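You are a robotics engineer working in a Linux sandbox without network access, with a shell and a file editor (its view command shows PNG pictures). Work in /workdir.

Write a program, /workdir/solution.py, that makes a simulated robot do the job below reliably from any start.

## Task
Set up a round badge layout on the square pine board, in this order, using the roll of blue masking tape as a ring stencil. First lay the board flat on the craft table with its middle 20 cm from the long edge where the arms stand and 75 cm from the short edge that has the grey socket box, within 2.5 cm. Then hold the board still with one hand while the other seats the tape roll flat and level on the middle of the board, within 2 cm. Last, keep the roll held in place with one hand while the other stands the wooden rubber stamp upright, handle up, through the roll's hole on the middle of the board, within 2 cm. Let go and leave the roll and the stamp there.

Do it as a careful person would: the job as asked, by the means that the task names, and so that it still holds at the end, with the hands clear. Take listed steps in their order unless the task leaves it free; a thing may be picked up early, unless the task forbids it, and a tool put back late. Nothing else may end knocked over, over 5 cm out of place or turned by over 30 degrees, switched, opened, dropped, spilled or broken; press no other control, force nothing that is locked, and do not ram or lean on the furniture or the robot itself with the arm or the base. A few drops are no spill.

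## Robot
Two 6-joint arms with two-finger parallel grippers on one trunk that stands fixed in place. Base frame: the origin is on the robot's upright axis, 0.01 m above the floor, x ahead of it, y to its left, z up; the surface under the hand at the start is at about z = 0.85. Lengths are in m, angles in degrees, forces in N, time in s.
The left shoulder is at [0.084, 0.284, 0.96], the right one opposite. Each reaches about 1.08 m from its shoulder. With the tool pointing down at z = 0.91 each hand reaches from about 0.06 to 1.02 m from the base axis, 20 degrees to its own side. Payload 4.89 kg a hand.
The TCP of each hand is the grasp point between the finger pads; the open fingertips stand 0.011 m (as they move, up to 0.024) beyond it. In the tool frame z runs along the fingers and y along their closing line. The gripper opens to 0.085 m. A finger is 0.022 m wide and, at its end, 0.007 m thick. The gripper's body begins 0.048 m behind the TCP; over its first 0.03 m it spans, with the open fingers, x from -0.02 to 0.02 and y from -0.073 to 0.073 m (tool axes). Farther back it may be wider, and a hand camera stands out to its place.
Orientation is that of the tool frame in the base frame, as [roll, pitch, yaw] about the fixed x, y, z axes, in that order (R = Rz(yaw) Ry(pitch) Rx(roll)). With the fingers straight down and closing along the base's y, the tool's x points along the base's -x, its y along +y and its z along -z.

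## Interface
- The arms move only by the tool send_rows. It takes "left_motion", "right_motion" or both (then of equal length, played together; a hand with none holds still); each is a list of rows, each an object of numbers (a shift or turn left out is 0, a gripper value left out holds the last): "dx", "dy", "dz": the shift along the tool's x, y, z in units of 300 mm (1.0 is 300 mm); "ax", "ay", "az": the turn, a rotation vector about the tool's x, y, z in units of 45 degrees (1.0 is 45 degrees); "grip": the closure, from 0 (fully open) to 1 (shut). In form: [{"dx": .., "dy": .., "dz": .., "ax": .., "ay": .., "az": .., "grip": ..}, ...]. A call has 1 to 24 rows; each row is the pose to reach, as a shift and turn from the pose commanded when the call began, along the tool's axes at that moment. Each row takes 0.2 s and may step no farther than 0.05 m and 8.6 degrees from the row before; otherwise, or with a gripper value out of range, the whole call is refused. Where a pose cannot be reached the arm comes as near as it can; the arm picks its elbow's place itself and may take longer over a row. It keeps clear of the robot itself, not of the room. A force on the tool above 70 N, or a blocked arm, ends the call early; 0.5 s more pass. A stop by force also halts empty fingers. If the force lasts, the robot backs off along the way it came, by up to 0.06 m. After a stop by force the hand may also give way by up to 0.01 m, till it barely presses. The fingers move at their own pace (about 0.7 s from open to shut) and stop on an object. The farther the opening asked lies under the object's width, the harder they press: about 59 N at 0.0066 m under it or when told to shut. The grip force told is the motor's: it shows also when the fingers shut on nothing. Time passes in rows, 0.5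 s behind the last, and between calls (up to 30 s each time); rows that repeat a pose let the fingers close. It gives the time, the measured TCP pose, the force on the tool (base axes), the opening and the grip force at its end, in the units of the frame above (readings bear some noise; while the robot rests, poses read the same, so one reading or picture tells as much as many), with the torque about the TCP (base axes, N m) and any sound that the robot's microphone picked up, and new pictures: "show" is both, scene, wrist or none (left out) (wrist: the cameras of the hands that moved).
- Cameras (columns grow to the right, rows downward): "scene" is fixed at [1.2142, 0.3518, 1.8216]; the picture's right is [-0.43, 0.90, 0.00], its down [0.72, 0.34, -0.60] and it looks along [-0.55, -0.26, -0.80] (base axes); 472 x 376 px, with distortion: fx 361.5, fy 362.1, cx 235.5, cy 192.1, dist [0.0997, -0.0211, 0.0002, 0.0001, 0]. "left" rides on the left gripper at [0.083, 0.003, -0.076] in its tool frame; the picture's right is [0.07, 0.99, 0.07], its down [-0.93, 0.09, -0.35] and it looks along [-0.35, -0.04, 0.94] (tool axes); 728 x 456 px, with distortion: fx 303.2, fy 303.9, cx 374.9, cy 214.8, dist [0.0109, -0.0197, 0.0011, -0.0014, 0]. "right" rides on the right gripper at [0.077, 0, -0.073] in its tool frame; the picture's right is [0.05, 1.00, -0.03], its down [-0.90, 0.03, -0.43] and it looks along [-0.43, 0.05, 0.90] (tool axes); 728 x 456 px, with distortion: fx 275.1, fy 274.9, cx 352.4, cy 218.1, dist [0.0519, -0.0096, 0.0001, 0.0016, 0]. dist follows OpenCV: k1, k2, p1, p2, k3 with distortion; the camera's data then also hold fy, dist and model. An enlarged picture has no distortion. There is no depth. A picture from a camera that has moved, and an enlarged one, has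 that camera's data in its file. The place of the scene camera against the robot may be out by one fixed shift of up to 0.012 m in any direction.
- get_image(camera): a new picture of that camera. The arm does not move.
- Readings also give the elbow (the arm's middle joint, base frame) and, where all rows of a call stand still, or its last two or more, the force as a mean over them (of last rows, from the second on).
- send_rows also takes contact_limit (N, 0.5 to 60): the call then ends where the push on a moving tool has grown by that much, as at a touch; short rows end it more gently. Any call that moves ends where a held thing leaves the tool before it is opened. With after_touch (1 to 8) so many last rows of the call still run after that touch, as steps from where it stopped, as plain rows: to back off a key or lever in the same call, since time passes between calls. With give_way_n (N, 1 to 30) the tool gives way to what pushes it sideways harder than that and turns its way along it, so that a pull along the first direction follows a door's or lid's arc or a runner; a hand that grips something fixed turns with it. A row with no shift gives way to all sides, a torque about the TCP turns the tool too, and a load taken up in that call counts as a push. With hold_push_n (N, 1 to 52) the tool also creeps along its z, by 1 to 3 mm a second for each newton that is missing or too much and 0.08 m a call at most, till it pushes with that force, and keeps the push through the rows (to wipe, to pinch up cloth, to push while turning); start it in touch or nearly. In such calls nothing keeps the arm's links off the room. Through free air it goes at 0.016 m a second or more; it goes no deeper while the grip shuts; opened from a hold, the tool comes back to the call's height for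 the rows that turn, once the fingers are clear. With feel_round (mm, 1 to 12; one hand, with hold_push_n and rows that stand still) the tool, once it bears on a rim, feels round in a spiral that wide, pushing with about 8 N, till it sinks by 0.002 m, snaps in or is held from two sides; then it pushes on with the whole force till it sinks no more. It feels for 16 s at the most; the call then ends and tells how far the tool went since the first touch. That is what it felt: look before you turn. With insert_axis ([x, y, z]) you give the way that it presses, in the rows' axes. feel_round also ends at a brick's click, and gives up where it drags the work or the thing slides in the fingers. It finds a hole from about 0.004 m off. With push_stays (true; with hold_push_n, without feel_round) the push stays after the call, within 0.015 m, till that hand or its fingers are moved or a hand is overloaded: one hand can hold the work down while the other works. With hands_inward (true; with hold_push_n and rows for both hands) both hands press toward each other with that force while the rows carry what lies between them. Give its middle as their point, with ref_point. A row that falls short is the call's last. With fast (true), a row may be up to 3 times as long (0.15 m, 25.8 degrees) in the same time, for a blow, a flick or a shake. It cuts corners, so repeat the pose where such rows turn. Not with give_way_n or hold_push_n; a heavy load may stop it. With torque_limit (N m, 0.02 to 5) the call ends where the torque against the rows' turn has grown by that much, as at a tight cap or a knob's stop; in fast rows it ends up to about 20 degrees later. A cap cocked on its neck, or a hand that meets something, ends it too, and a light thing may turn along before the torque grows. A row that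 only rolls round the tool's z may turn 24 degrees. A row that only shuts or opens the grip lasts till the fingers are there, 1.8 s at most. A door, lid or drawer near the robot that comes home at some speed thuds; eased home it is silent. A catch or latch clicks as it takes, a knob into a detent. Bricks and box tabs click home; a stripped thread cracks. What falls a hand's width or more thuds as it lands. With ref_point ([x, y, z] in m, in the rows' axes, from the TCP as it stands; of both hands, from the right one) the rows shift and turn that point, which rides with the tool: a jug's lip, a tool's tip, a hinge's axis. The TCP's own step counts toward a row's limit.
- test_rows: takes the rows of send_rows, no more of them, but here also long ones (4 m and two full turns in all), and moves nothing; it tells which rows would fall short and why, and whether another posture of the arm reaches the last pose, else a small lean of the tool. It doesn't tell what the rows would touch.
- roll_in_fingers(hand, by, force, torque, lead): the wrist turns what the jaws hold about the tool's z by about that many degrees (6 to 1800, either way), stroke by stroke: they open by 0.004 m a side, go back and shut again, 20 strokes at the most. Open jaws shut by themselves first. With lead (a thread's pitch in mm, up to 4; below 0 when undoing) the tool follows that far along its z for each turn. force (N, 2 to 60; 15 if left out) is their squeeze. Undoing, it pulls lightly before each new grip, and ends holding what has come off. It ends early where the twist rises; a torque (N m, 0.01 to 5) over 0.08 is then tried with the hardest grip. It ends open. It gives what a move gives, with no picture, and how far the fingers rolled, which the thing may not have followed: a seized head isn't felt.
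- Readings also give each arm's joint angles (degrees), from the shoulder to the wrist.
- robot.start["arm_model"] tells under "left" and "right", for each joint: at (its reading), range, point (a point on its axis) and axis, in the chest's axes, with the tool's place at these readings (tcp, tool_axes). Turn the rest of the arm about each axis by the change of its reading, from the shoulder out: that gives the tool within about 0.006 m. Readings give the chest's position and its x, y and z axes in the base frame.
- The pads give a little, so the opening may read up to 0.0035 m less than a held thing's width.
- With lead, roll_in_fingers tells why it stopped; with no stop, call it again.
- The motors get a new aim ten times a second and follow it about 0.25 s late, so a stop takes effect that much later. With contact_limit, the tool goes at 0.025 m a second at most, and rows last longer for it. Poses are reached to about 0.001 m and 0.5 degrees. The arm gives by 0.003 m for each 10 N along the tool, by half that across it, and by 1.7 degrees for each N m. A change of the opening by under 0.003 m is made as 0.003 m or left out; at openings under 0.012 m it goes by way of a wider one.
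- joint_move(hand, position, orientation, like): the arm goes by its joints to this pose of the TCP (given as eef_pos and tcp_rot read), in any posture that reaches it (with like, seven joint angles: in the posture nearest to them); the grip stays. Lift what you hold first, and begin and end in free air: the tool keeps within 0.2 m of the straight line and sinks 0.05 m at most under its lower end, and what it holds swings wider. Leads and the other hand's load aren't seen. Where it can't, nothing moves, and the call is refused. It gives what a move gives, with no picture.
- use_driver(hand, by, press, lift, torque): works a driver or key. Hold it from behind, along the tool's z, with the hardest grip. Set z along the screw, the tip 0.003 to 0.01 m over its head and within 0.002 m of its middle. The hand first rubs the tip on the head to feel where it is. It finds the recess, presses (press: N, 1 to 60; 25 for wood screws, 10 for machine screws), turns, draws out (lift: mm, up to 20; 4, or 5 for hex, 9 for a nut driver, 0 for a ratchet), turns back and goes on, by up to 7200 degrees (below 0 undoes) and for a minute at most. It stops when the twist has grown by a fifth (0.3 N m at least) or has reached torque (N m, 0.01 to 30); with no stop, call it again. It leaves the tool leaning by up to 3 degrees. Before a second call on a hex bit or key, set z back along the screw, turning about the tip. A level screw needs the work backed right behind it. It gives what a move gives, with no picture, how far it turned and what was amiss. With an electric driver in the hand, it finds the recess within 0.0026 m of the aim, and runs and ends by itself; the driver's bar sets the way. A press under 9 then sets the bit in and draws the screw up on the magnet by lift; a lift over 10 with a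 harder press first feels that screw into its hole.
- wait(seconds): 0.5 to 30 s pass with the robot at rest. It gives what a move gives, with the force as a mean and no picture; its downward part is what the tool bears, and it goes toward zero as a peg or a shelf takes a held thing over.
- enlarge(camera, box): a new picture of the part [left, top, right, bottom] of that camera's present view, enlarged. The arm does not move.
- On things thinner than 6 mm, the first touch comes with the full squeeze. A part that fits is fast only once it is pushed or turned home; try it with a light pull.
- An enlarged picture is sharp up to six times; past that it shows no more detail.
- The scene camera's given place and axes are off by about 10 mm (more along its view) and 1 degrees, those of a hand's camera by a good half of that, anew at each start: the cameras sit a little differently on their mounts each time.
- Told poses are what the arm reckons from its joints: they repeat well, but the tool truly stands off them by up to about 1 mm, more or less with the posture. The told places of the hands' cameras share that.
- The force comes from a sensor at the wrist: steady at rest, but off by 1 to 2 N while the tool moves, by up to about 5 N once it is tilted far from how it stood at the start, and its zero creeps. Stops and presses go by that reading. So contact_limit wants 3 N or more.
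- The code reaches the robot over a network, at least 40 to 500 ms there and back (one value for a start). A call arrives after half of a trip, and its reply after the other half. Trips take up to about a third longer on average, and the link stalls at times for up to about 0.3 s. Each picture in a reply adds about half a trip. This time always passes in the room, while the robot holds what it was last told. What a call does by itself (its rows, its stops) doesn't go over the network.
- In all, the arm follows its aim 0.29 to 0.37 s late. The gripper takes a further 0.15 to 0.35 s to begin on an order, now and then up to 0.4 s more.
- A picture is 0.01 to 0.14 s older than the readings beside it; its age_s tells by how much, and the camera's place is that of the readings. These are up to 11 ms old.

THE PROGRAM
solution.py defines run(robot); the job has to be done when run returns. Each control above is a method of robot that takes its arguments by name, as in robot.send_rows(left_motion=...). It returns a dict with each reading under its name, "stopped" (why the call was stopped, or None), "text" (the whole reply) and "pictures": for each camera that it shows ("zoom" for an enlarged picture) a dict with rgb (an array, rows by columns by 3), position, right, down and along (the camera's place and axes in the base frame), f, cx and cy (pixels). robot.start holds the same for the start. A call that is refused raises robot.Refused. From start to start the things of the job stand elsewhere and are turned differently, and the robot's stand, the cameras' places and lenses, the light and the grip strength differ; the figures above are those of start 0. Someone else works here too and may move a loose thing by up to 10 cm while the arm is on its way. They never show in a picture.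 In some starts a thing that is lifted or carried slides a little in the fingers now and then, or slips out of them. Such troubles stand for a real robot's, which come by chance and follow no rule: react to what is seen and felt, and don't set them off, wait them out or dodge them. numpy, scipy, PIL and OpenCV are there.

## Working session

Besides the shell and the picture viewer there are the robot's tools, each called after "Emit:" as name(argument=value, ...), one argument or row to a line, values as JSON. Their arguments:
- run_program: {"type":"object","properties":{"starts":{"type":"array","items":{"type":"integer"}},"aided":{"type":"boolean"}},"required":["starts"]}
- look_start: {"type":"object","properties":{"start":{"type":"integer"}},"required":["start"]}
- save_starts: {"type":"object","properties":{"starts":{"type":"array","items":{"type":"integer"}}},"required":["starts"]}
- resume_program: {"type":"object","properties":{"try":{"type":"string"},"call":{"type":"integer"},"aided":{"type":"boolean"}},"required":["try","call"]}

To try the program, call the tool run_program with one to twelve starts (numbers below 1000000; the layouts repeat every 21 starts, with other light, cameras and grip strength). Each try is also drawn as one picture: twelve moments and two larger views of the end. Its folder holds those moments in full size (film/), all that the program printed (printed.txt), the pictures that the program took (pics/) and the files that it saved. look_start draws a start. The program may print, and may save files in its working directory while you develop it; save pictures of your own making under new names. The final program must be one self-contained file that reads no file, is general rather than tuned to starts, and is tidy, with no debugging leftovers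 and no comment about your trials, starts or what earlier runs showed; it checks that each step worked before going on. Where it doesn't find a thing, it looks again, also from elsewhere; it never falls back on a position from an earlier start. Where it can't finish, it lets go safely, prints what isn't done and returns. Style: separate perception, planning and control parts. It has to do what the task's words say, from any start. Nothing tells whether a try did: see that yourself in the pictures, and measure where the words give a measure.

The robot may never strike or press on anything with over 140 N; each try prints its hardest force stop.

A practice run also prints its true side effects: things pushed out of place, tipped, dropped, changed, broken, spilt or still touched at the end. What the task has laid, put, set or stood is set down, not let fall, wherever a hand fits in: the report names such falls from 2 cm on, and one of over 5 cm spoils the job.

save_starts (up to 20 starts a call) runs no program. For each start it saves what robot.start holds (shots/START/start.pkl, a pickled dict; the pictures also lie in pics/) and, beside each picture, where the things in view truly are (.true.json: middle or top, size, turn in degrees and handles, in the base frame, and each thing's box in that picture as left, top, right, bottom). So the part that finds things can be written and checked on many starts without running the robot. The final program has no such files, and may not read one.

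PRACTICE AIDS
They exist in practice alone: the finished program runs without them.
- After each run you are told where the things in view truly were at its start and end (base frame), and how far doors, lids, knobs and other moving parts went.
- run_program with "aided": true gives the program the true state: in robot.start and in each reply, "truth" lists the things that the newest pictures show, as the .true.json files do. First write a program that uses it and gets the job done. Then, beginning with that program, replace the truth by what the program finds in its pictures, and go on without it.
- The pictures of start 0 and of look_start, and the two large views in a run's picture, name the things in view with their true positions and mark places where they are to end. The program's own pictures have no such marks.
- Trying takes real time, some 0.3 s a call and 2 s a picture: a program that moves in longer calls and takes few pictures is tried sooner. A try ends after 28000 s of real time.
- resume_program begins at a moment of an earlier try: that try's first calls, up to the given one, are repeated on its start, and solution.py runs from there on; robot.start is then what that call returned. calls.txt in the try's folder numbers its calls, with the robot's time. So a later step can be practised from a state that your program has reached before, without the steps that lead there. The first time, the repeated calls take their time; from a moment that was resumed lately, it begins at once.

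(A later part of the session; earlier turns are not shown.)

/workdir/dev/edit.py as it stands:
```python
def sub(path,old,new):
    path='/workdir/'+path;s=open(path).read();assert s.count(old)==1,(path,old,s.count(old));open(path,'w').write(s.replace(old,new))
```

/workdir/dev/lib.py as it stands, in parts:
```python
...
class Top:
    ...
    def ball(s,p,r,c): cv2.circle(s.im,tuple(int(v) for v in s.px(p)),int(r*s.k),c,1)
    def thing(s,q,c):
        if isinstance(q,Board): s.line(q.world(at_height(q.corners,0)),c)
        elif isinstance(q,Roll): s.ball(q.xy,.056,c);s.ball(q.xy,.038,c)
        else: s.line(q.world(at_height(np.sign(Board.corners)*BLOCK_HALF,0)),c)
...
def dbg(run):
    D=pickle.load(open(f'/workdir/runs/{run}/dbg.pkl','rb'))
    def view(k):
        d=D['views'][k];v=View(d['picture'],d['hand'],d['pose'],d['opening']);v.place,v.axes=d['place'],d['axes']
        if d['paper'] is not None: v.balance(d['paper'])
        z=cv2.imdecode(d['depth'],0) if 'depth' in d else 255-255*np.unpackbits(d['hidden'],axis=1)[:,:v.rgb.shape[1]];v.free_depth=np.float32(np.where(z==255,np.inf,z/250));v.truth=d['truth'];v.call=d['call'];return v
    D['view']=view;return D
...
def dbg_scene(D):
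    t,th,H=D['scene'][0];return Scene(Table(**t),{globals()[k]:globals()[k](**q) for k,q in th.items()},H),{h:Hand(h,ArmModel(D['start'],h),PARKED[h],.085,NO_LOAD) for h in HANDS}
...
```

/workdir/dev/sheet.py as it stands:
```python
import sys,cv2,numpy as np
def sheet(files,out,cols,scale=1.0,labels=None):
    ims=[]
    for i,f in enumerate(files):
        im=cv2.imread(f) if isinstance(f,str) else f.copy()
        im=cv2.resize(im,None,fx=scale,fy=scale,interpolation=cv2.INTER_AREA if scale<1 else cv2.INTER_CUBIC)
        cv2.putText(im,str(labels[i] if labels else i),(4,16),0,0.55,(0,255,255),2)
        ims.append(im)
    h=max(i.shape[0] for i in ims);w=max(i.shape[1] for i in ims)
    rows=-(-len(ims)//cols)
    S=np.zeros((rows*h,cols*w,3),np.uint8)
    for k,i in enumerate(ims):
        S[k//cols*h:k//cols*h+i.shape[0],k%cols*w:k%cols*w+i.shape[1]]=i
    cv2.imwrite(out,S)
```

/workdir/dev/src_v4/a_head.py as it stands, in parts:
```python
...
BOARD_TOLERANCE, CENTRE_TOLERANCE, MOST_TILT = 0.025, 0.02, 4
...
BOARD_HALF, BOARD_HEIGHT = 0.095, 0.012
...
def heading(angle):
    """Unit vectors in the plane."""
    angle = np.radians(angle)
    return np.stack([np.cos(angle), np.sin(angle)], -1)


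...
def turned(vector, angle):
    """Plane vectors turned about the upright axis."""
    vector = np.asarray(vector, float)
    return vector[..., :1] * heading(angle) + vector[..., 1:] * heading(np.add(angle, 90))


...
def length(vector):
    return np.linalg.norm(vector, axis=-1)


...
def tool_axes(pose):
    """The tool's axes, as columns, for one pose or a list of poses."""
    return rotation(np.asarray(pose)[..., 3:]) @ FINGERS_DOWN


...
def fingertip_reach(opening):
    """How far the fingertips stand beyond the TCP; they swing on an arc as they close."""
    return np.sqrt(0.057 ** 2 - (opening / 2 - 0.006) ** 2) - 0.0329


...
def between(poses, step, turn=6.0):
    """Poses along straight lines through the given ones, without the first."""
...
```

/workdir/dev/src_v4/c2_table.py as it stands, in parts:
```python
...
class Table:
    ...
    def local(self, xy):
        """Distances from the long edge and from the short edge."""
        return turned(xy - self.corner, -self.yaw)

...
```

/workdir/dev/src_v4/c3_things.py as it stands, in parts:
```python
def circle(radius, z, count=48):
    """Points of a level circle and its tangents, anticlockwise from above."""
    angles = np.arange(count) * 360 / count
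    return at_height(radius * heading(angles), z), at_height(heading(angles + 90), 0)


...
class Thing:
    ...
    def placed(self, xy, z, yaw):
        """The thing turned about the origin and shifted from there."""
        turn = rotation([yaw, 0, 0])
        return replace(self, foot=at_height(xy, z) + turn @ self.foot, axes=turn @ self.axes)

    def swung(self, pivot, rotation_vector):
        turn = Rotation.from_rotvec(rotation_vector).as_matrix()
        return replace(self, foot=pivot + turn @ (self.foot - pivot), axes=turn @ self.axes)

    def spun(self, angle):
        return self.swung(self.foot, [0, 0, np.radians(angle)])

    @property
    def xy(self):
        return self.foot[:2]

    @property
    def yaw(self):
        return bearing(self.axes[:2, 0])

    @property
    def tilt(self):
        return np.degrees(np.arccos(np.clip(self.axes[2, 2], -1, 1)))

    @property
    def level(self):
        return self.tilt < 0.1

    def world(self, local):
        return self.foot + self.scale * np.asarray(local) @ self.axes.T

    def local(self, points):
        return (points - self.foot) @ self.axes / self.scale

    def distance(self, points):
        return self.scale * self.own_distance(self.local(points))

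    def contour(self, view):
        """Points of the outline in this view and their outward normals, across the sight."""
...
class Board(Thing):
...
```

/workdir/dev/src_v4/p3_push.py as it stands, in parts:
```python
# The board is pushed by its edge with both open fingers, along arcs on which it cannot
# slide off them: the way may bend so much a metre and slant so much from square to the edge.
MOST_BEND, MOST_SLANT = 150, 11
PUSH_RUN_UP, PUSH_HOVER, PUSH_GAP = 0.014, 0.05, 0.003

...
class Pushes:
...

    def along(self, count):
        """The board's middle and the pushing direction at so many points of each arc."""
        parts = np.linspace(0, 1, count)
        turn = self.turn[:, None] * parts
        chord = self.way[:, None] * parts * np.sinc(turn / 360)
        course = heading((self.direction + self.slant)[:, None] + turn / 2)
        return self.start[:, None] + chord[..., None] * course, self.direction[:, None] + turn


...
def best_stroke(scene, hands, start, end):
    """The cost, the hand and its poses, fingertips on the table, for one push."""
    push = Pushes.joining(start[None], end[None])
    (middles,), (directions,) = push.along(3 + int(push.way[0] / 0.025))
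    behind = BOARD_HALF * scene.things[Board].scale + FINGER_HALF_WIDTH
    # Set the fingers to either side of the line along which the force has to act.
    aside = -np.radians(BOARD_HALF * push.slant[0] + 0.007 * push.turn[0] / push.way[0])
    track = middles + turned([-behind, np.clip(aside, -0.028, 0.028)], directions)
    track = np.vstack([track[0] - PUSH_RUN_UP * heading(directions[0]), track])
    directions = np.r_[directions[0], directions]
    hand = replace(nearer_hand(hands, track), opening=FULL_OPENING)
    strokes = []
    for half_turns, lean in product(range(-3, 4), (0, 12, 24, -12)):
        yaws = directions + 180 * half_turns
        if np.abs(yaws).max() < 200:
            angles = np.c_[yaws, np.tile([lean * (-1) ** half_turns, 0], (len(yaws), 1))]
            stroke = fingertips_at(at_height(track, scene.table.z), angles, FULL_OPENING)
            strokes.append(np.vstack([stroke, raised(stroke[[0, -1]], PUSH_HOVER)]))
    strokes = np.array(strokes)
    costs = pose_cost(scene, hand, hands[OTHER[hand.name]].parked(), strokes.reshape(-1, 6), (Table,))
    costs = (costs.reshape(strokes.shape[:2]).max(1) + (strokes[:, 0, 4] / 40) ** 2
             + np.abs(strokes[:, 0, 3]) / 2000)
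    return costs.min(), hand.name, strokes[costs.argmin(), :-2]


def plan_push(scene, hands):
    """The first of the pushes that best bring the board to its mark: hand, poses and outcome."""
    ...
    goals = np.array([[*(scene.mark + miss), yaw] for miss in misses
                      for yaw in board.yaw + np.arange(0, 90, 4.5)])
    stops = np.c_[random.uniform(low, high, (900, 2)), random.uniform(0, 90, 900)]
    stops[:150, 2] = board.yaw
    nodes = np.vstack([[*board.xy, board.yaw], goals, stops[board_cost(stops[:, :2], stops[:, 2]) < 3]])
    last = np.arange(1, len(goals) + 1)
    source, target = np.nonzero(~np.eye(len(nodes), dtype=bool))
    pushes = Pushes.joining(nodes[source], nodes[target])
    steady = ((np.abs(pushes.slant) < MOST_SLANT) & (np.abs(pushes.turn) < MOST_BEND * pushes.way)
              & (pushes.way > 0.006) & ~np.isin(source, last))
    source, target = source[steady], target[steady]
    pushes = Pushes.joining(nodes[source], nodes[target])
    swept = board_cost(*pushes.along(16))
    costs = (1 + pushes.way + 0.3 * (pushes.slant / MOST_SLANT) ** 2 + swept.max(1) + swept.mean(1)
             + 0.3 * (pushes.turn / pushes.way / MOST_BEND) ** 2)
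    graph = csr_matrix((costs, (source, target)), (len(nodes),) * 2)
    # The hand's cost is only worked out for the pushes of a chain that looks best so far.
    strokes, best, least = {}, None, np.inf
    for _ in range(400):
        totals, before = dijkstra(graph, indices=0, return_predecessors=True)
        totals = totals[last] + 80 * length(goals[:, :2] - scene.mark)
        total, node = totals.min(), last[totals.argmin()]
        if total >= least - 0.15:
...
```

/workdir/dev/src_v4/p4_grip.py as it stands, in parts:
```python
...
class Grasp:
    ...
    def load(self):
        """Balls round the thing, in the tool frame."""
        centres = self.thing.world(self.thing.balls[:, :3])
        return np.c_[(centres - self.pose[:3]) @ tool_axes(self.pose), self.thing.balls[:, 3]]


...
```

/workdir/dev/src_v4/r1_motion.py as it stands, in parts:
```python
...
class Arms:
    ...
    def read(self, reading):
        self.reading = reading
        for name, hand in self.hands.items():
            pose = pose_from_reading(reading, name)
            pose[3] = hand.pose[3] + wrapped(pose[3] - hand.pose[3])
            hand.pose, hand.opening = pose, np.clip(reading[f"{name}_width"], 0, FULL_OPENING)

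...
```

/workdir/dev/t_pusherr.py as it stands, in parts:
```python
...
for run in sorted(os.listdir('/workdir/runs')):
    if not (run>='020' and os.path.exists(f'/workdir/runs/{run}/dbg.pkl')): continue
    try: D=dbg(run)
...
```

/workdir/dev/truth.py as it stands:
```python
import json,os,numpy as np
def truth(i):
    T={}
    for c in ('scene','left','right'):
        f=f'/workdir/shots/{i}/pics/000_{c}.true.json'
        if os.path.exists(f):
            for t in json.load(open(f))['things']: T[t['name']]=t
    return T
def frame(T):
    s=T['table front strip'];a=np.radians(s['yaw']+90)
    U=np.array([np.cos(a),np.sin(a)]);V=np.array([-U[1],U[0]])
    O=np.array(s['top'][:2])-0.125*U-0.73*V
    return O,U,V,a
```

```bash
cd /workdir && python3 - <<'E'
import sys; sys.path.insert(0,'dev')
from edit import sub
f='src/p3_push.py'
sub(f,'''# The board is pushed by its edge with both open fingers, along arcs on which it cannot
# slide off them: the way may bend so much a metre and slant so much from square to the edge.
MOST_BEND, MOST_SLANT = 150, 11
''','''# The board is pushed by its edge with both open fingers. It runs like a cart with an axle
# behind its middle; to make that axle skid sideways, the fingers have to creep along the edge.
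AXLE_BEHIND, CREEP_PER_SKID = 0.046, 0.9
# A push may turn and skid so much a metre, with the hand so far from the middle of the edge.
MOST_BEND, MOST_SKID, MOST_ASIDE = 150, 0.11, 0.032
''')
sub(f,'''    def along(self, count):
        """The board's middle and the pushing direction at so many points of each arc."""
        parts = np.linspace(0, 1, count)
        turn = self.turn[:, None] * parts
        chord = self.way[:, None] * parts * np.sinc(turn / 360)
        course = heading((self.direction + self.slant)[:, None] + turn / 2)
        return self.start[:, None] + chord[..., None] * course, self.direction[:, None] + turn
''','''    @property
    def skid(self):
        return np.radians(self.way * self.slant - AXLE_BEHIND * self.turn)

    @property
    def doubt(self):
        """How far to either side the board may end, as the friction is not known."""
        return 0.5 * np.abs(self.skid) + 0.008 * (np.radians(np.abs(self.turn)) + self.way)

    def along(self, count, side=0):
        """The board's middle and the pushing direction along each arc, if it strays to that side."""
        parts = np.linspace(0, 1, count)
        turn = self.turn[:, None] * parts
        chord = self.way[:, None] * parts * np.sinc(turn / 360)
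        course = heading((self.direction + self.slant)[:, None] + turn / 2)
        directions = self.direction[:, None] + turn
        astray = (side * self.doubt[:, None] * parts)[..., None] * heading(directions + 90)
        return self.start[:, None] + chord[..., None] * course + astray, directions
''')
sub(f,'''    track = middles + turned([-behind, np.clip(aside, -0.028, 0.028)], directions)
''','''    creep = CREEP_PER_SKID * push.skid[0] * np.linspace(-0.5, 0.5, len(middles))
    room = MOST_ASIDE - creep.max()
    aside = np.clip(aside, -room, room) + creep
    track = middles - behind * heading(directions) + aside[:, None] * heading(directions + 90)
''')
sub(f,'''    steady = ((np.abs(pushes.slant) < MOST_SLANT) & (np.abs(pushes.turn) < MOST_BEND * pushes.way)
              & (pushes.way > 0.006) & ~np.isin(source, last))
''','''    steady = ((np.abs(pushes.skid) < np.minimum(MOST_SKID * pushes.way, MOST_ASIDE))
              & (np.abs(pushes.turn) < MOST_BEND * pushes.way)
              & (pushes.way > 0.006) & ~np.isin(source, last))
''')
sub(f,'''    swept = board_cost(*pushes.along(16))
    costs = (1 + pushes.way + 0.3 * (pushes.slant / MOST_SLANT) ** 2 + swept.max(1) + swept.mean(1)
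''','''    swept = np.maximum(*(board_cost(*pushes.along(16, side)) for side in (1, -1)))
    costs = (1 + pushes.way + 0.3 * (pushes.doubt / 0.012) ** 2 + swept.max(1) + swept.mean(1)
''')
E
cat > dev/t_pushsim.py <<'E'
# usage: t_pushsim.py old|new  : simulate pushing with friction spread; report least gap to clutter
exec(open('/workdir/dev/lib.py').read())
import os
if sys.argv[1]=='old': exec(open('/workdir/dev/src_v4/p3_push.py').read())
for a in sys.argv[2:]: exec(a)
if not os.path.exists('/workdir/dev/pushscenes.pkl'):
    S={}
    for run in sorted(os.listdir('/workdir/runs')):
        if run>='022' and os.path.exists(f'/workdir/runs/{run}/dbg.pkl'):
            try: D=dbg(run)
            except Exception: continue
            if D['scene']: S[int(run.split('start')[1])%21]=(run,dict(scene=D['scene'],start=D['start']))
    pickle.dump(S,open('/workdir/dev/pushscenes.pkl','wb'))
S=pickle.load(open('/workdir/dev/pushscenes.pkl','rb'));res=[]
for lay,(run,D) in sorted(S.items()):
    line=f'{lay:2d}'
    for case,(k,c,moved) in enumerate(((.25,.04,0),(.7,.052,0),(.3,.055,1),(.65,.038,1))):
        sc,hands=dbg_scene(D);rng=np.random.default_rng(lay*10+case)
        pts=np.vstack([sc.clutter_outlines]+[sc.things[q].xy+circle(q.radius,0)[0][:,:2] for q in (Roll,Stamp)])
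        b=sc.things[Board];half=BOARD_HALF*b.scale
        gap=lambda xy,yaw:np.abs(turned(pts-xy,-yaw)).max(1).min()-half
        while moved:
            xy=b.xy+rng.uniform(.05,.1)*heading(rng.uniform(0,360))
            if gap(xy,b.yaw)>.015 and sc.table.local(xy)[0]>.1: sc.things[Board]=Board(scale=b.scale).placed(xy,sc.table.z,b.yaw);break
        least=1;n=0
        while length(sc.things[Board].xy-sc.mark)>.55*BOARD_TOLERANCE and n<10:
            b=sc.things[Board]
            try: _,st,o=plan_push(sc,hands)
            except Trouble: n=99;break
            st=np.vstack([st[1],between(st[1:],.004)]);tips=(st[:,:3]+fingertip_reach(.085)*tool_axes(st)[:,:,2])[:,:2]
            d=st[:,3]+(180 if (b.xy-tips[0])@heading(st[0,3])<0 else 0)
            loc=turned(b.xy-tips[0],-d[0]);xy=b.xy
            for i in range(1,len(st)):
                step=turned(tips[i]+turned(loc,d[i])-xy,-(d[i]+d[i-1])/2)
                loc[1]-=k*(step[1]-c*np.radians(d[i]-d[i-1]));xy=tips[i]+turned(loc,d[i]);least=min(least,gap(xy,d[i]))
            sc.things[Board]=Board(scale=b.scale).placed(xy,sc.table.z,d[-1]);n+=1
        res.append((n,least));line+=f' | n{n} gap {least*1e3:4.0f} miss {length(sc.things[Board].xy-sc.mark)*1e3:2.0f}'
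    print(line,flush=True)
r=np.array(res);print('mean pushes',r[:,0].mean(),'touches',(r[:,1]<0).sum(),'under 5mm',(r[:,1]<.005).sum(),'worst',r[:,1].min())
E
time (timeout 560 python3 dev/t_pushsim.py old > /tmp/old.txt 2>&1 & sleep 45; timeout 510 python3 dev/t_pushsim.py new > /tmp/new.txt 2>&1; wait); cat /tmp/old.txt /tmp/new.txt
```

```text
 0 | n1 gap    4 miss 11 | n2 gap    1 miss  8 | n1 gap    4 miss 11 | n2 gap    1 miss  8
 1 | n3 gap  -18 miss  8 | n3 gap  -18 miss  8 | n2 gap  -16 miss 10 | n3 gap  -18 miss  8
 2 | n1 gap   27 miss  1 | n1 gap   27 miss  1 | n1 gap   35 miss  1 | n1 gap   35 miss  1
 3 | n2 gap   12 miss  4 | n2 gap   12 miss 13 | n3 gap    6 miss  4 | n3 gap    8 miss  8
 4 | n1 gap   53 miss  1 | n1 gap   53 miss  5 | n1 gap   53 miss  1 | n1 gap   34 miss  4
 5 | n1 gap    7 miss  2 | n1 gap   10 miss  9 | n2 gap   15 miss 12 | n2 gap    8 miss  5
 6 | n2 gap    9 miss  8 | n2 gap    9 miss 11 | n2 gap    8 miss  8 | n2 gap    8 miss  8
 7 | n2 gap   -2 miss  8 | n2 gap   -2 miss  8 | n3 gap   -1 miss  8 | n1 gap    0 miss  9
 8 | n2 gap    6 miss  3 | n2 gap    5 miss  1 | n2 gap    6 miss  3 | n2 gap    6 miss  2
 9 | n2 gap    6 miss  8 | n2 gap    3 miss  6 | n1 gap   -2 miss  2 | n1 gap    6 miss  8
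10 | n1 gap   -0 miss  9 | n1 gap    1 miss 12 | n2 gap    3 miss  8 | n1 gap   -3 miss  7
11 | n1 gap   48 miss  2 | n1 gap   39 miss 12 | n1 gap   53 miss  4 | n2 gap   29 miss 12
12 | n1 gap   -0 miss 10 | n5 gap  -17 miss  2 | n2 gap    6 miss  5 | n2 gap    1 miss 11
13 | n2 gap   27 miss  0 | n2 gap   27 miss  1 | n2 gap   23 miss  2 | n2 gap   23 miss  3
14 | n1 gap    4 miss 11 | n2 gap    1 miss  8 | n2 gap   -5 miss  8 | n2 gap   -0 miss 11
15 | n2 gap   19 miss  5 | n2 gap   18 miss  8 | n2 gap   18 miss  4 | n2 gap   11 miss  3
16 | n1 gap   57 miss  1 | n1 gap   55 miss  1 | n1 gap   78 miss  7 | n1 gap   33 miss  4
17 | n2 gap    1 miss  8 | n2 gap    1 miss  8 | n1 gap   -1 miss  6 | n3 gap    1 miss  8
18 | n1 gap   18 miss  5 | n1 gap   22 miss  9 | n1 gap   15 miss  4 | n1 gap    8 miss  6
19 | n2 gap   11 miss  0 | n2 gap   10 miss  6 | n2 gap   29 miss  0 | n2 gap   24 miss 11
20 | n1 gap   20 miss  1 | n1 gap   16 miss  5 | n1 gap   18 miss  4 | n1 gap   32 miss 14
mean pushes 1.6904761904761905 touches 15 under 5mm 29 worst -0.018427575714589
 0 | n2 gap   -2 miss  8 | n2 gap   -2 miss  8 | n2 gap    0 miss  8 | n2 gap    1 miss  8
 1 | n4 gap  -21 miss  7 | n5 gap  -24 miss  8 | n3 gap  -19 miss  8 | n3 gap  -18 miss  8
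 2 | n1 gap   25 miss  1 | n1 gap   26 miss  0 | n1 gap   35 miss  1 | n1 gap   35 miss  0
 3 | n2 gap   12 miss  7 | n2 gap   12 miss  9 | n3 gap    5 miss  1 | n3 gap   13 miss  8
 4 | n1 gap   53 miss  3 | n1 gap   53 miss  4 | n1 gap   53 miss  2 | n1 gap   34 miss  3
 5 | n1 gap    6 miss  4 | n1 gap    6 miss  5 | n2 gap    7 miss  6 | n2 gap    4 miss  1
 6 | n2 gap    8 miss  9 | n2 gap    8 miss  8 | n2 gap    8 miss  8 | n2 gap    4 miss  4
 7 | n2 gap   -2 miss  9 | n2 gap   -4 miss  9 | n3 gap   -2 miss  8 | n1 gap   -0 miss  9
 8 | n2 gap    6 miss  7 | n2 gap    5 miss  3 | n2 gap   12 miss  4 | n2 gap    7 miss  3
 9 | n2 gap    6 miss  9 | n2 gap    4 miss  7 | n1 gap    4 miss  8 | n1 gap    7 miss  9
10 | n2 gap    2 miss  8 | n2 gap    1 miss  7 | n2 gap    3 miss  8 | n1 gap   -3 miss  7
11 | n1 gap   53 miss  2 | n1 gap   55 miss  0 | n1 gap   55 miss  4 | n2 gap   35 miss  3
12 | n2 gap   19 miss  3 | n2 gap   10 miss  4 | n2 gap   15 miss  7 | n2 gap   20 miss  3
13 | n2 gap   21 miss  2 | n2 gap   19 miss  1 | n2 gap   21 miss  2 | n2 gap   16 miss  0
14 | n1 gap   -0 miss  7 | n1 gap    1 miss  9 | n2 gap   -1 miss  7 | n3 gap   -0 miss  8
15 | n2 gap    7 miss  2 | n2 gap    8 miss  2 | n2 gap   12 miss  3 | n2 gap   11 miss  1
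16 | n1 gap   56 miss  0 | n1 gap   54 miss  1 | n1 gap   63 miss  7 | n1 gap   32 miss  2
17 | n2 gap    1 miss  9 | n2 gap   -1 miss  9 | n2 gap    0 miss  8 | n3 gap    1 miss  8
18 | n1 gap   18 miss  6 | n1 gap   22 miss  9 | n2 gap   14 miss  2 | n1 gap   13 miss  1
19 | n2 gap   11 miss  2 | n2 gap   11 miss  4 | n2 gap   17 miss  4 | n3 gap   19 miss  3
20 | n1 gap   24 miss  3 | n1 gap   18 miss  3 | n1 gap   18 miss  4 | n1 gap   15 miss  1
mean pushes 1.7976190476190477 touches 15 under 5mm 28 worst -0.02426347666574452
real	2m17.775s
user	2m48.082s
sys	0m6.934s
```

```bash
cd /workdir && cat > dev/t_pushview.py <<'E'
exec(open('/workdir/dev/lib.py').read())
S=pickle.load(open('/workdir/dev/pushscenes.pkl','rb'));ims=[];L=list(map(int,sys.argv[1:]))
for lay in L:
    run,D=S[lay];sc,hands=dbg_scene(D)
    T=Top(sc,640,(.55,-.27),(1.08,.5));T.thing(sc.things[Roll],(255,0,0));T.ball(sc.mark,.025,(0,200,0));T.thing(sc.things[Board],(0,0,0))
    for col in [(0,0,255),(0,150,0),(255,0,255),(0,128,255),(90,90,90)]:
        if length(sc.things[Board].xy-sc.mark)<.0137: break
        _,st,o=plan_push(sc,hands);sc.things[Board]=o;T.thing(o,col)
        tips=st[:,:3]+fingertip_reach(.085)*tool_axes(st)[:,:,2]
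        for sg in(1,-1): T.line(tips+sg*.046*tool_axes(st)[:,:,1],col)
    ims.append(T.im);print(lay,run)
sheet(ims,'/workdir/view/a.png',3,1,L)
E
python3 dev/t_pushview.py 0 1 7 10 14 17
```

```text
0 025_start168
1 023_start148
7 027_start49
10 024_start157
14 028_start1001
17 028_start59
```

View /workdir/view/a.png

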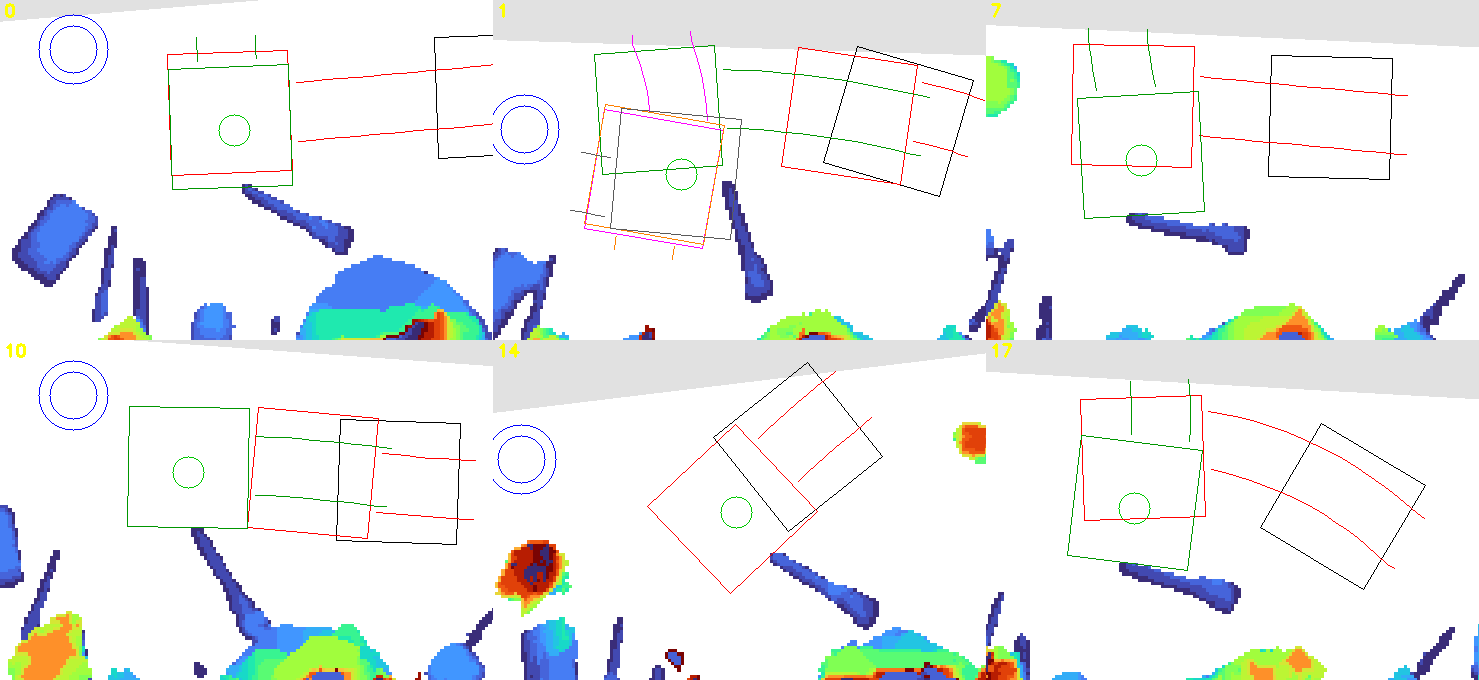

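View /workdir/runs/029_start169/film.png

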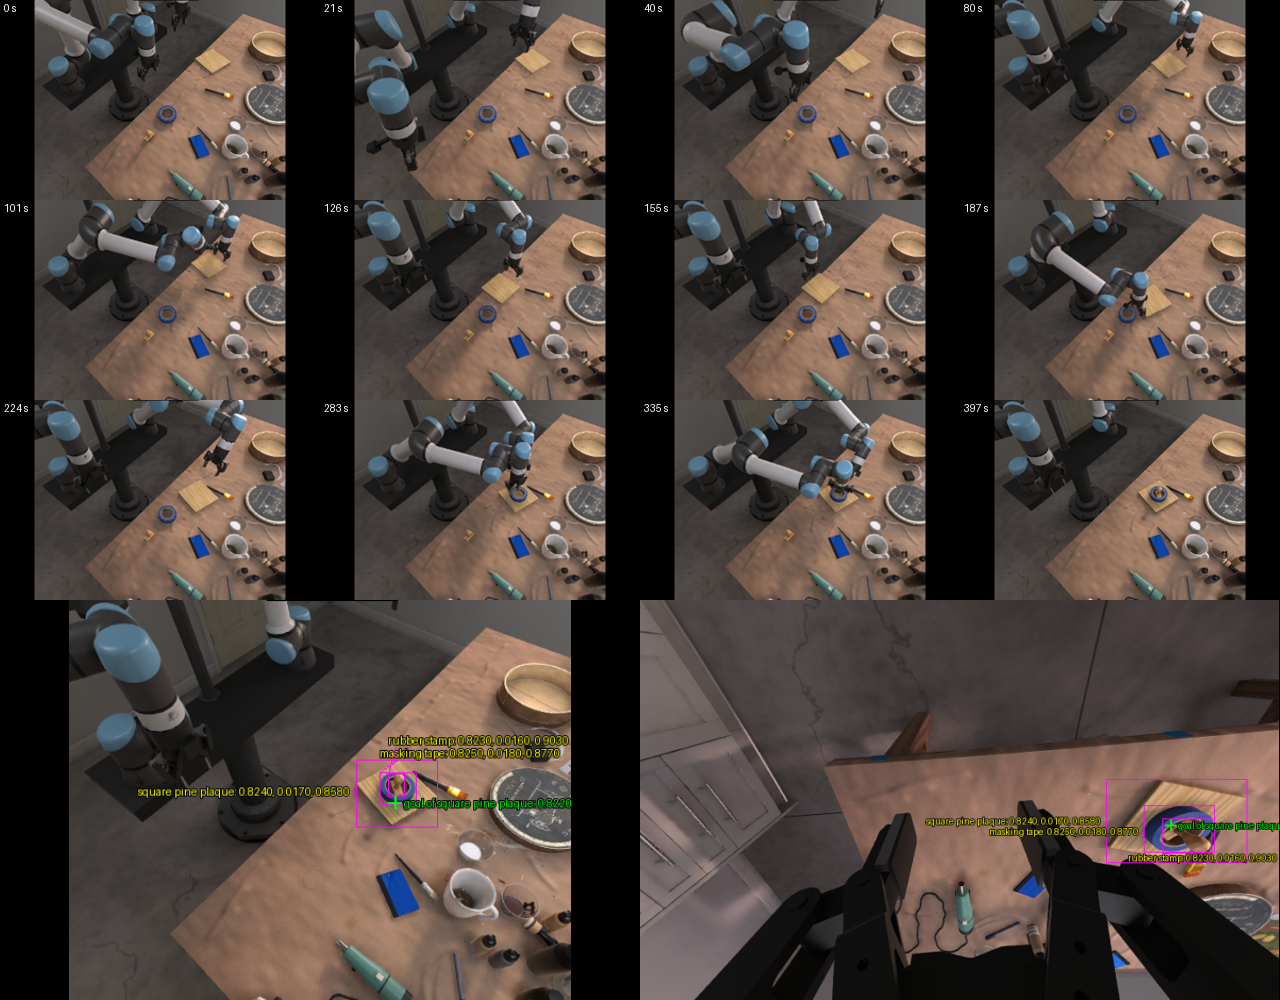

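```bash
cd /workdir && python3 - <<'E'
import sys; sys.path.insert(0,'dev')
from edit import sub
sub('src/p3_push.py','np.minimum(MOST_SKID * pushes.way, MOST_ASIDE))','np.minimum(MOST_SKID * pushes.way + 0.0015, MOST_ASIDE))')
E
timeout 500 python3 dev/t_pushsim.py new; dev/build.sh dev; sed -i "s/run>='020'/run>=sys.argv[1]/" dev/t_pusherr.py
```

```text
 0 | n2 gap   -2 miss  8 | n2 gap   -2 miss  8 | n2 gap    0 miss  8 | n2 gap    1 miss  8
 1 | n5 gap  -18 miss  8 | n5 gap  -19 miss  9 | n4 gap  -19 miss  8 | n5 gap  -18 miss  8
 2 | n1 gap   25 miss  1 | n1 gap   26 miss  0 | n1 gap   35 miss  1 | n1 gap   35 miss  0
 3 | n2 gap   12 miss  7 | n2 gap   12 miss  9 | n3 gap    5 miss  1 | n3 gap   13 miss  8
 4 | n1 gap   53 miss  3 | n1 gap   53 miss  4 | n1 gap   53 miss  2 | n1 gap   34 miss  3
 5 | n1 gap    6 miss  4 | n1 gap    6 miss  5 | n2 gap    7 miss  6 | n2 gap    4 miss  1
 6 | n2 gap    8 miss  9 | n2 gap    8 miss  8 | n2 gap    8 miss  8 | n2 gap    8 miss  8
 7 | n2 gap   -2 miss  9 | n2 gap   -2 miss  8 | n2 gap   -1 miss  8 | n1 gap   -0 miss  9
 8 | n2 gap    6 miss  7 | n2 gap    5 miss  3 | n2 gap   12 miss  4 | n2 gap    7 miss  3
 9 | n2 gap    6 miss  9 | n2 gap    4 miss  7 | n1 gap    4 miss  8 | n1 gap    7 miss  9
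10 | n2 gap    2 miss  8 | n2 gap    1 miss  7 | n2 gap    3 miss  8 | n1 gap   -3 miss  7
11 | n1 gap   53 miss  2 | n1 gap   55 miss  0 | n1 gap   55 miss  4 | n2 gap   35 miss  3
12 | n2 gap   19 miss  3 | n2 gap   10 miss  4 | n2 gap   15 miss  7 | n2 gap   20 miss  3
13 | n2 gap   21 miss  2 | n2 gap   19 miss  1 | n2 gap   21 miss  2 | n2 gap   16 miss  0
14 | n1 gap   -0 miss  7 | n1 gap    1 miss  9 | n2 gap   -1 miss  7 | n3 gap   -0 miss  8
15 | n2 gap    7 miss  2 | n2 gap    8 miss  2 | n2 gap   12 miss  3 | n2 gap   11 miss  1
16 | n1 gap   56 miss  0 | n1 gap   54 miss  1 | n1 gap   63 miss  7 | n1 gap   32 miss  2
17 | n2 gap    1 miss  9 | n2 gap   -1 miss  9 | n2 gap    0 miss  8 | n3 gap    1 miss  8
18 | n1 gap   18 miss  6 | n1 gap   22 miss  9 | n2 gap   14 miss  2 | n1 gap   13 miss  1
19 | n2 gap   30 miss  1 | n2 gap   30 miss  2 | n2 gap   17 miss  4 | n3 gap   19 miss  3
20 | n1 gap   24 miss  3 | n1 gap   18 miss  3 | n1 gap   18 miss  4 | n1 gap   15 miss  1
mean pushes 1.8333333333333333 touches 15 under 5mm 27 worst -0.019206092137975875
1914 solution.py
```

Emit:
run_program(
  starts=[180,169,97,136,154,59,166,123,122,162],
  aided=true,
)

```text
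start 180: the program ran to its end; ended at 290 s after 125 calls; force stops 0; side effects: none; picture: runs/032_start180/film.png
truly, at the start (base frame, m): 
truly, at the end (base frame, m): square pine plaque middle [0.781, 0.056, 0.874], turned -155.0 degrees; table front strip top [0.706, 0.042, 0.868], turned -92.0 degrees; masking tape middle [0.782, 0.057, 0.893], turned 7.0 degrees; rubber stamp middle [0.782, 0.058, 0.919], turned -40.0 degrees; lid middle [0.671, -0.602, 0.981], turned 164.0 degrees; tea tin middle [0.671, -0.602, 0.927], turned 164.0 degrees; wood stain tin middle [0.76, 0.683, 0.927], turned -16.0 degrees
truly, parts that move: heat tool switch slides from 0 (shut) to 9 (open) mm: 0 at the start, 0 to 0 on the way, 0 at the end
Done: the board is on its mark, with the tape roll and the stamp on its middle.

start 169: the program ran to its end; ended at 419 s after 151 calls; force stops 0; side effects: none; picture: runs/032_start169/film.png
truly, at the start (base frame, m): square pine plaque middle [0.738, 0.362, 0.858], turned 164.0 degrees; table front strip top [0.747, 0.007, 0.852], turned -92.0 degrees; masking tape middle [0.751, -0.222, 0.865], turned 112.0 degrees; rubber stamp middle [0.755, -0.399, 0.891], turned -93.0 degrees
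truly, at the end (base frame, m): square pine plaque middle [0.824, 0.02, 0.858], turned 161.0 degrees; table front strip top [0.747, 0.007, 0.852], turned -92.0 degrees; masking tape middle [0.823, 0.02, 0.877], turned 112.0 degrees; rubber stamp middle [0.823, 0.02, 0.903], turned -35.0 degrees
truly, parts that move: heat tool switch slides from 0 (shut) to 9 (open) mm: 0 at the start, 0 to 0 on the way, 0 at the end
Done: the board is on its mark, with the tape roll and the stamp on its middle.

start 97: the program ran to its end; ended at 440 s after 152 calls; force stops 0; side effects: none; picture: runs/032_start97/film.png
truly, at the start (base frame, m): square pine plaque middle [0.66, 0.316, 0.867], turned -18.0 degrees; table front strip top [0.675, 0.035, 0.861], turned -92.0 degrees; masking tape middle [0.668, -0.182, 0.874], turned -88.0 degrees; rubber stamp middle [0.632, -0.331, 0.9], turned -104.0 degrees; wood stain tin middle [0.606, -0.558, 0.92], turned 152.0 degrees; dark blue felt squeegee middle [0.88, -0.261, 0.864], turned 16.0 degrees; glue stick middle [0.724, 0.496, 0.91], turned -164.0 degrees; ink bottle cap middle [0.886, 0.386, 0.985], turned 107.0 degrees
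truly, at the end (base frame, m): square pine plaque middle [0.751, 0.049, 0.867], turned -13.0 degrees; table front strip top [0.675, 0.035, 0.861], turned -92.0 degrees; masking tape middle [0.75, 0.048, 0.886], turned -88.0 degrees; rubber stamp middle [0.75, 0.048, 0.912], turned -40.0 degrees; wood stain tin middle [0.606, -0.558, 0.92], turned 152.0 degrees; glue stick middle [0.724, 0.496, 0.91], turned -164.0 degrees; ink bottle cap middle [0.886, 0.386, 0.985], turned 107.0 degrees
truly, parts that move: heat tool switch slides from 0 (shut) to 9 (open) mm: 0 at the start, 0 to 0 on the way, 0 at the end
Done: the board is on its mark, with the tape roll and the stamp on its middle.

start 136: the program ran to its end; ended at 334 s after 135 calls; force stops 0; side effects: none; picture: runs/032_start136/film.png
truly, at the start (base frame, m): square pine plaque middle [0.771, 0.35, 0.859], turned 88.0 degrees; table front strip top [0.682, 0.01, 0.853], turned -94.0 degrees; masking tape middle [0.637, -0.156, 0.865], turned -127.0 degrees; rubber stamp middle [0.723, -0.578, 0.892], turned -113.0 degrees; dark blue felt squeegee middle [0.872, -0.281, 0.855], turned -82.0 degrees
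truly, at the end (base frame, m): square pine plaque middle [0.751, 0.023, 0.859], turned 92.0 degrees; table front strip top [0.682, 0.01, 0.853], turned -94.0 degrees; masking tape middle [0.748, 0.022, 0.877], turned -127.0 degrees; rubber stamp middle [0.75, 0.022, 0.904], turned -80.0 degrees
truly, parts that move: heat tool switch slides from 0 (shut) to 9 (open) mm: 0 at the start, 0 to 0 on the way, 0 at the end
Done: the board is on its mark, with the tape roll and the stamp on its middle.

start 154: the program ran to its end; ended at 289 s after 120 calls; force stops 0; side effects: none; picture: runs/032_start154/film.png
truly, at the start (base frame, m): square pine plaque middle [0.733, 0.268, 0.874], turned 89.0 degrees; table front strip top [0.725, -0.044, 0.868], turned -93.0 degrees; masking tape middle [0.802, -0.504, 0.881], turned -94.0 degrees; rubber stamp middle [0.711, -0.543, 0.907], turned -97.0 degrees; mug middle [0.677, -0.282, 0.919], turned -113.0 degrees; dark blue felt squeegee middle [0.936, -0.328, 0.871], turned -156.0 degrees
truly, at the end (base frame, m): square pine plaque middle [0.794, -0.028, 0.874], turned 92.0 degrees; table front strip top [0.725, -0.044, 0.868], turned -93.0 degrees; masking tape middle [0.793, -0.028, 0.893], turned -94.0 degrees; rubber stamp middle [0.793, -0.029, 0.919], turned -40.0 degrees; mug middle [0.677, -0.282, 0.919], turned -113.0 degrees
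truly, parts that move: heat tool switch slides from 0 (shut) to 9 (open) mm: 0 at the start, 0 to 0 on the way, 0 at the end
Done: the board is on its mark, with the tape roll and the stamp on its middle.

start 59: the program ran to its end; ended at 341 s after 135 calls; force stops 0; side effects: none; picture: runs/032_start59/film.png
truly, at the start (base frame, m): square pine plaque middle [0.81, 0.286, 0.872], turned -121.0 degrees; table front strip top [0.737, -0.054, 0.866], turned -93.0 degrees; masking tape middle [0.676, -0.467, 0.878], turned -86.0 degrees; rubber stamp middle [0.804, -0.52, 0.905], turned -78.0 degrees; ink bottle cap middle [0.815, -0.367, 0.99], turned -80.0 degrees; black ink bottle middle [0.815, -0.367, 0.93], turned -80.0 degrees
truly, at the end (base frame, m): square pine plaque middle [0.805, -0.038, 0.872], turned -90.0 degrees; table front strip top [0.737, -0.054, 0.866], turned -93.0 degrees; masking tape middle [0.805, -0.038, 0.89], turned -86.0 degrees; rubber stamp middle [0.804, -0.038, 0.917], turned -40.0 degrees; ink bottle cap middle [0.815, -0.367, 0.99], turned -80.0 degrees; black ink bottle middle [0.815, -0.367, 0.93], turned -80.0 degrees
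truly, parts that move: heat tool switch slides from 0 (shut) to 9 (open) mm: 0 at the start, 0 to 0 on the way, 0 at the end
Done: the board is on its mark, with the tape roll and the stamp on its middle.

start 166: the program ran to its end; ended at 354 s after 128 calls; force stops 0; side effects: none; picture: runs/032_start166/film.png
truly, at the start (base frame, m): square pine plaque middle [0.76, 0.29, 0.861], turned -40.0 degrees; table front strip top [0.754, 0.016, 0.855], turned -94.0 degrees; masking tape middle [0.709, -0.372, 0.867], turned -72.0 degrees; rubber stamp middle [0.714, -0.515, 0.894], turned -82.0 degrees; ink bottle cap middle [0.771, -0.173, 0.979], turned 120.0 degrees; black ink bottle middle [0.771, -0.173, 0.919], turned 120.0 degrees
truly, at the end (base frame, m): square pine plaque middle [0.831, 0.031, 0.861], turned 5.0 degrees; table front strip top [0.754, 0.016, 0.855], turned -94.0 degrees; masking tape middle [0.831, 0.03, 0.879], turned -77.0 degrees; rubber stamp middle [0.832, 0.029, 0.906], turned -40.0 degrees; ink bottle cap middle [0.771, -0.173, 0.979], turned 120.0 degrees
truly, parts that move: heat tool switch slides from 0 (shut) to 9 (open) mm: 0 at the start, 0 to 0 on the way, 0 at the end
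Done: the board is on its mark, with the tape roll and the stamp on its middle.

start 123: the program ran to its end; ended at 298 s after 120 calls; force stops 0; side effects: none; picture: runs/032_start123/film.png
truly, at the start (base frame, m): square pine plaque middle [0.721, 0.126, 0.871], turned -100.0 degrees; table front strip top [0.695, -0.079, 0.865], turned -96.0 degrees; masking tape middle [0.673, -0.311, 0.877], turned -21.0 degrees; rubber stamp middle [0.568, -0.601, 0.904], turned -94.0 degrees; dark blue felt squeegee middle [0.868, -0.37, 0.867], turned -147.0 degrees; round paint brush middle [0.954, -0.304, 0.872], turned -22.0 degrees; heat tool switch middle [0.989, -0.593, 0.921], slid to 0.0 (shut 0.0, open 0.009); craft heat tool middle [0.966, -0.59, 0.89], turned 174.0 degrees; heat tool plug middle [0.837, -0.771, 0.937], turned 174.0 degrees; paint stir stick middle [1.007, -0.24, 0.866], turned -104.0 degrees; steel teaspoon middle [1.072, -0.33, 0.936], turned -110.0 degrees
truly, at the end (base frame, m): square pine plaque middle [0.77, -0.067, 0.871], turned -73.0 degrees; table front strip top [0.695, -0.079, 0.865], turned -96.0 degrees; masking tape middle [0.77, -0.066, 0.889], turned -21.0 degrees; rubber stamp middle [0.769, -0.067, 0.916], turned -40.0 degrees
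truly, parts that move: heat tool switch slides from 0 (shut) to 9 (open) mm: 0 at the start, 0 to 0 on the way, 0 at the end
Done: the board is on its mark, with the tape roll and the stamp on its middle.

start 122: the program ran to its end; ended at 299 s after 122 calls; force stops 0; side effects: none; picture: runs/032_start122/film.png
truly, at the start (base frame, m): square pine plaque middle [0.81, 0.286, 0.872], turned -121.0 degrees; table front strip top [0.737, -0.054, 0.866], turned -93.0 degrees; masking tape middle [0.676, -0.467, 0.878], turned -86.0 degrees; rubber stamp middle [0.804, -0.52, 0.905], turned -78.0 degrees; ink bottle cap middle [0.815, -0.367, 0.99], turned -80.0 degrees; black ink bottle middle [0.815, -0.367, 0.93], turned -80.0 degrees; dark blue felt squeegee middle [0.991, -0.357, 0.869], turned -73.0 degrees
truly, at the end (base frame, m): square pine plaque middle [0.804, -0.036, 0.872], turned -97.0 degrees; table front strip top [0.737, -0.054, 0.866], turned -93.0 degrees; masking tape middle [0.803, -0.036, 0.89], turned -92.0 degrees; rubber stamp middle [0.805, -0.036, 0.917], turned -45.0 degrees; ink bottle cap middle [0.815, -0.367, 0.99], turned -80.0 degrees; black ink bottle middle [0.815, -0.367, 0.93], turned -80.0 degrees
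truly, parts that move: heat tool switch slides from 0 (shut) to 9 (open) mm: 0 at the start, 0 to 0 on the way, 0 at the end
Done: the board is on its mark, with the tape roll and the stamp on its middle.

start 162: the program ran to its end; ended at 294 s after 122 calls; force stops 0; side effects: none; picture: runs/032_start162/film.png
truly, at the start (base frame, m): square pine plaque middle [0.639, 0.294, 0.858], turned 89.0 degrees; table front strip top [0.68, -0.011, 0.852], turned -89.0 degrees; masking tape middle [0.657, -0.409, 0.865], turned -41.0 degrees; rubber stamp middle [0.657, -0.536, 0.891], turned -91.0 degrees; ink bottle cap middle [0.653, -0.204, 0.976], turned -39.0 degrees; black ink bottle middle [0.653, -0.204, 0.916], turned -39.0 degrees; wide flat glue brush middle [0.865, 0.119, 0.858], turned -2.0 degrees
truly, at the end (base frame, m): square pine plaque middle [0.757, 0.01, 0.858], turned 84.0 degrees; table front strip top [0.68, -0.011, 0.852], turned -89.0 degrees; masking tape middle [0.756, 0.01, 0.877], turned -42.0 degrees; rubber stamp middle [0.757, 0.011, 0.903], turned -40.0 degrees; wood stain tin middle [0.681, 0.534, 0.911], turned 162.0 degrees; ink bottle cap middle [0.653, -0.204, 0.976], turned -39.0 degrees; black ink bottle middle [0.653, -0.204, 0.916], turned -39.0 degrees; lid middle [0.89, 0.428, 0.96], turned 112.0 degrees
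truly, parts that move: heat tool switch slides from 0 (shut) to 9 (open) mm: 0 at the start, 0 to 0 on the way, 0 at the end
Done: the board is on its mark, with the tape roll and the stamp on its middle.
```

```bash
cd /workdir && python3 dev/t_pusherr.py 032; grep -c push_board runs/032*/log.txt; cat > /tmp/a.py <<'E'
exec(open('/workdir/dev/lib.py').read())
ims=[];R=['032_start180','032_start169','032_start97','032_start59']
for run in R:
    D=dbg(run);sc,hands=dbg_scene(D)
    T=Top(sc,800,(.53,-.3),(1.03,.5))
    T.thing(sc.things[Roll],(255,0,0));T.ball(sc.mark,.025,(0,200,0));T.thing(sc.things[Board],(0,0,0))
    for u,c in zip([u for u in D['updates'] if u[1]=='Board'],[(0,0,255),(0,150,0),(255,0,255),(0,128,255),(90,90,90)]): T.thing(Board(**u[3]),c)
    ims.append(T.im)
sheet(ims,'/workdir/view/a.png',2,1,R)
E
python3 /tmp/a.py
```

```text
032_start122 way 0.327 turn  32.8 bend  101 slant   0.7 | along   0.1 side   4.4 yaw  0.0 lean 0
032_start122 way 0.067 turn  -9.0 bend -135 slant  -9.2 | along   0.5 side   3.3 yaw  0.1 lean 0
032_start123 way 0.198 turn  27.0 bend  136 slant   8.0 | along   1.4 side -10.4 yaw  0.2 lean 0
032_start123 way 0.018 turn   0.0 bend    0 slant  -3.4 | along   0.1 side   1.2 yaw -0.1 lean 0
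032_start136 way 0.077 turn   0.0 bend    0 slant  -2.0 | along   1.5 side  -0.0 yaw -0.3 lean 0
032_start136 way 0.338 turn   0.0 bend    0 slant  -1.0 | along   1.2 side  -2.0 yaw -0.0 lean 0
032_start136 way 0.079 turn   4.5 bend   57 slant   5.7 | along   0.8 side  -1.5 yaw -0.3 lean 0
032_start154 way 0.311 turn   0.0 bend    0 slant  -1.8 | along   0.2 side  -3.2 yaw -0.1 lean 0
032_start154 way 0.082 turn   4.5 bend   55 slant   8.5 | along   0.6 side  -0.5 yaw -0.5 lean 0
032_start162 way 0.271 turn   0.4 bend    1 slant   1.5 | along   4.5 side   3.8 yaw -0.3 lean -12
032_start162 way 0.111 turn  -4.5 bend  -40 slant  -1.4 | along   1.8 side   1.0 yaw -0.1 lean 0
032_start166 way 0.093 turn  13.2 bend  142 slant  13.6 | along   0.5 side   0.7 yaw -0.1 lean 0
032_start166 way 0.233 turn  31.5 bend  135 slant   6.3 | along  -0.2 side   1.7 yaw -0.4 lean 0
032_start169 way 0.052 turn   0.0 bend    0 slant   6.0 | along   0.6 side   0.5 yaw -0.0 lean 0
032_start169 way 0.371 turn   7.4 bend   20 slant  -0.6 | along   1.2 side  -5.4 yaw -0.1 lean 0
032_start169 way 0.116 turn -14.5 bend -125 slant  -1.4 | along   1.1 side  -2.2 yaw -0.2 lean 0
032_start169 way 0.064 turn   4.5 bend   70 slant   8.9 | along   3.8 side   0.6 yaw -0.0 lean 12
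032_start180 way 0.160 turn   0.5 bend    3 slant  -4.6 | along   0.8 side  -4.1 yaw -0.2 lean 0
032_start180 way 0.189 turn  22.5 bend  119 slant   6.0 | along   0.1 side   3.9 yaw -0.1 lean 0
032_start59 way 0.263 turn  38.9 bend  148 slant   5.1 | along   1.0 side   4.4 yaw  0.2 lean 0
032_start59 way 0.067 turn  -9.0 bend -135 slant  -4.3 | along   1.2 side   0.8 yaw  0.4 lean 0
032_start97 way 0.014 turn   0.0 bend    0 slant  -4.3 | along   0.1 side   1.0 yaw -0.4 lean 0
032_start97 way 0.232 turn   0.0 bend    0 slant  -5.7 | along   3.3 side  -5.0 yaw  0.0 lean 24
032_start97 way 0.076 turn   0.0 bend    0 slant   6.0 | along   1.7 side  -1.5 yaw  0.3 lean 0
032_start97 way 0.116 turn   4.5 bend   39 slant   3.2 | along   0.9 side  -1.5 yaw -0.1 lean 0
runs/032_start122/log.txt:2
runs/032_start123/log.txt:2
runs/032_start136/log.txt:3
runs/032_start154/log.txt:2
runs/032_start162/log.txt:2
runs/032_start166/log.txt:2
runs/032_start169/log.txt:4
runs/032_start180/log.txt:2
runs/032_start59/log.txt:3
runs/032_start97/log.txt:5
```

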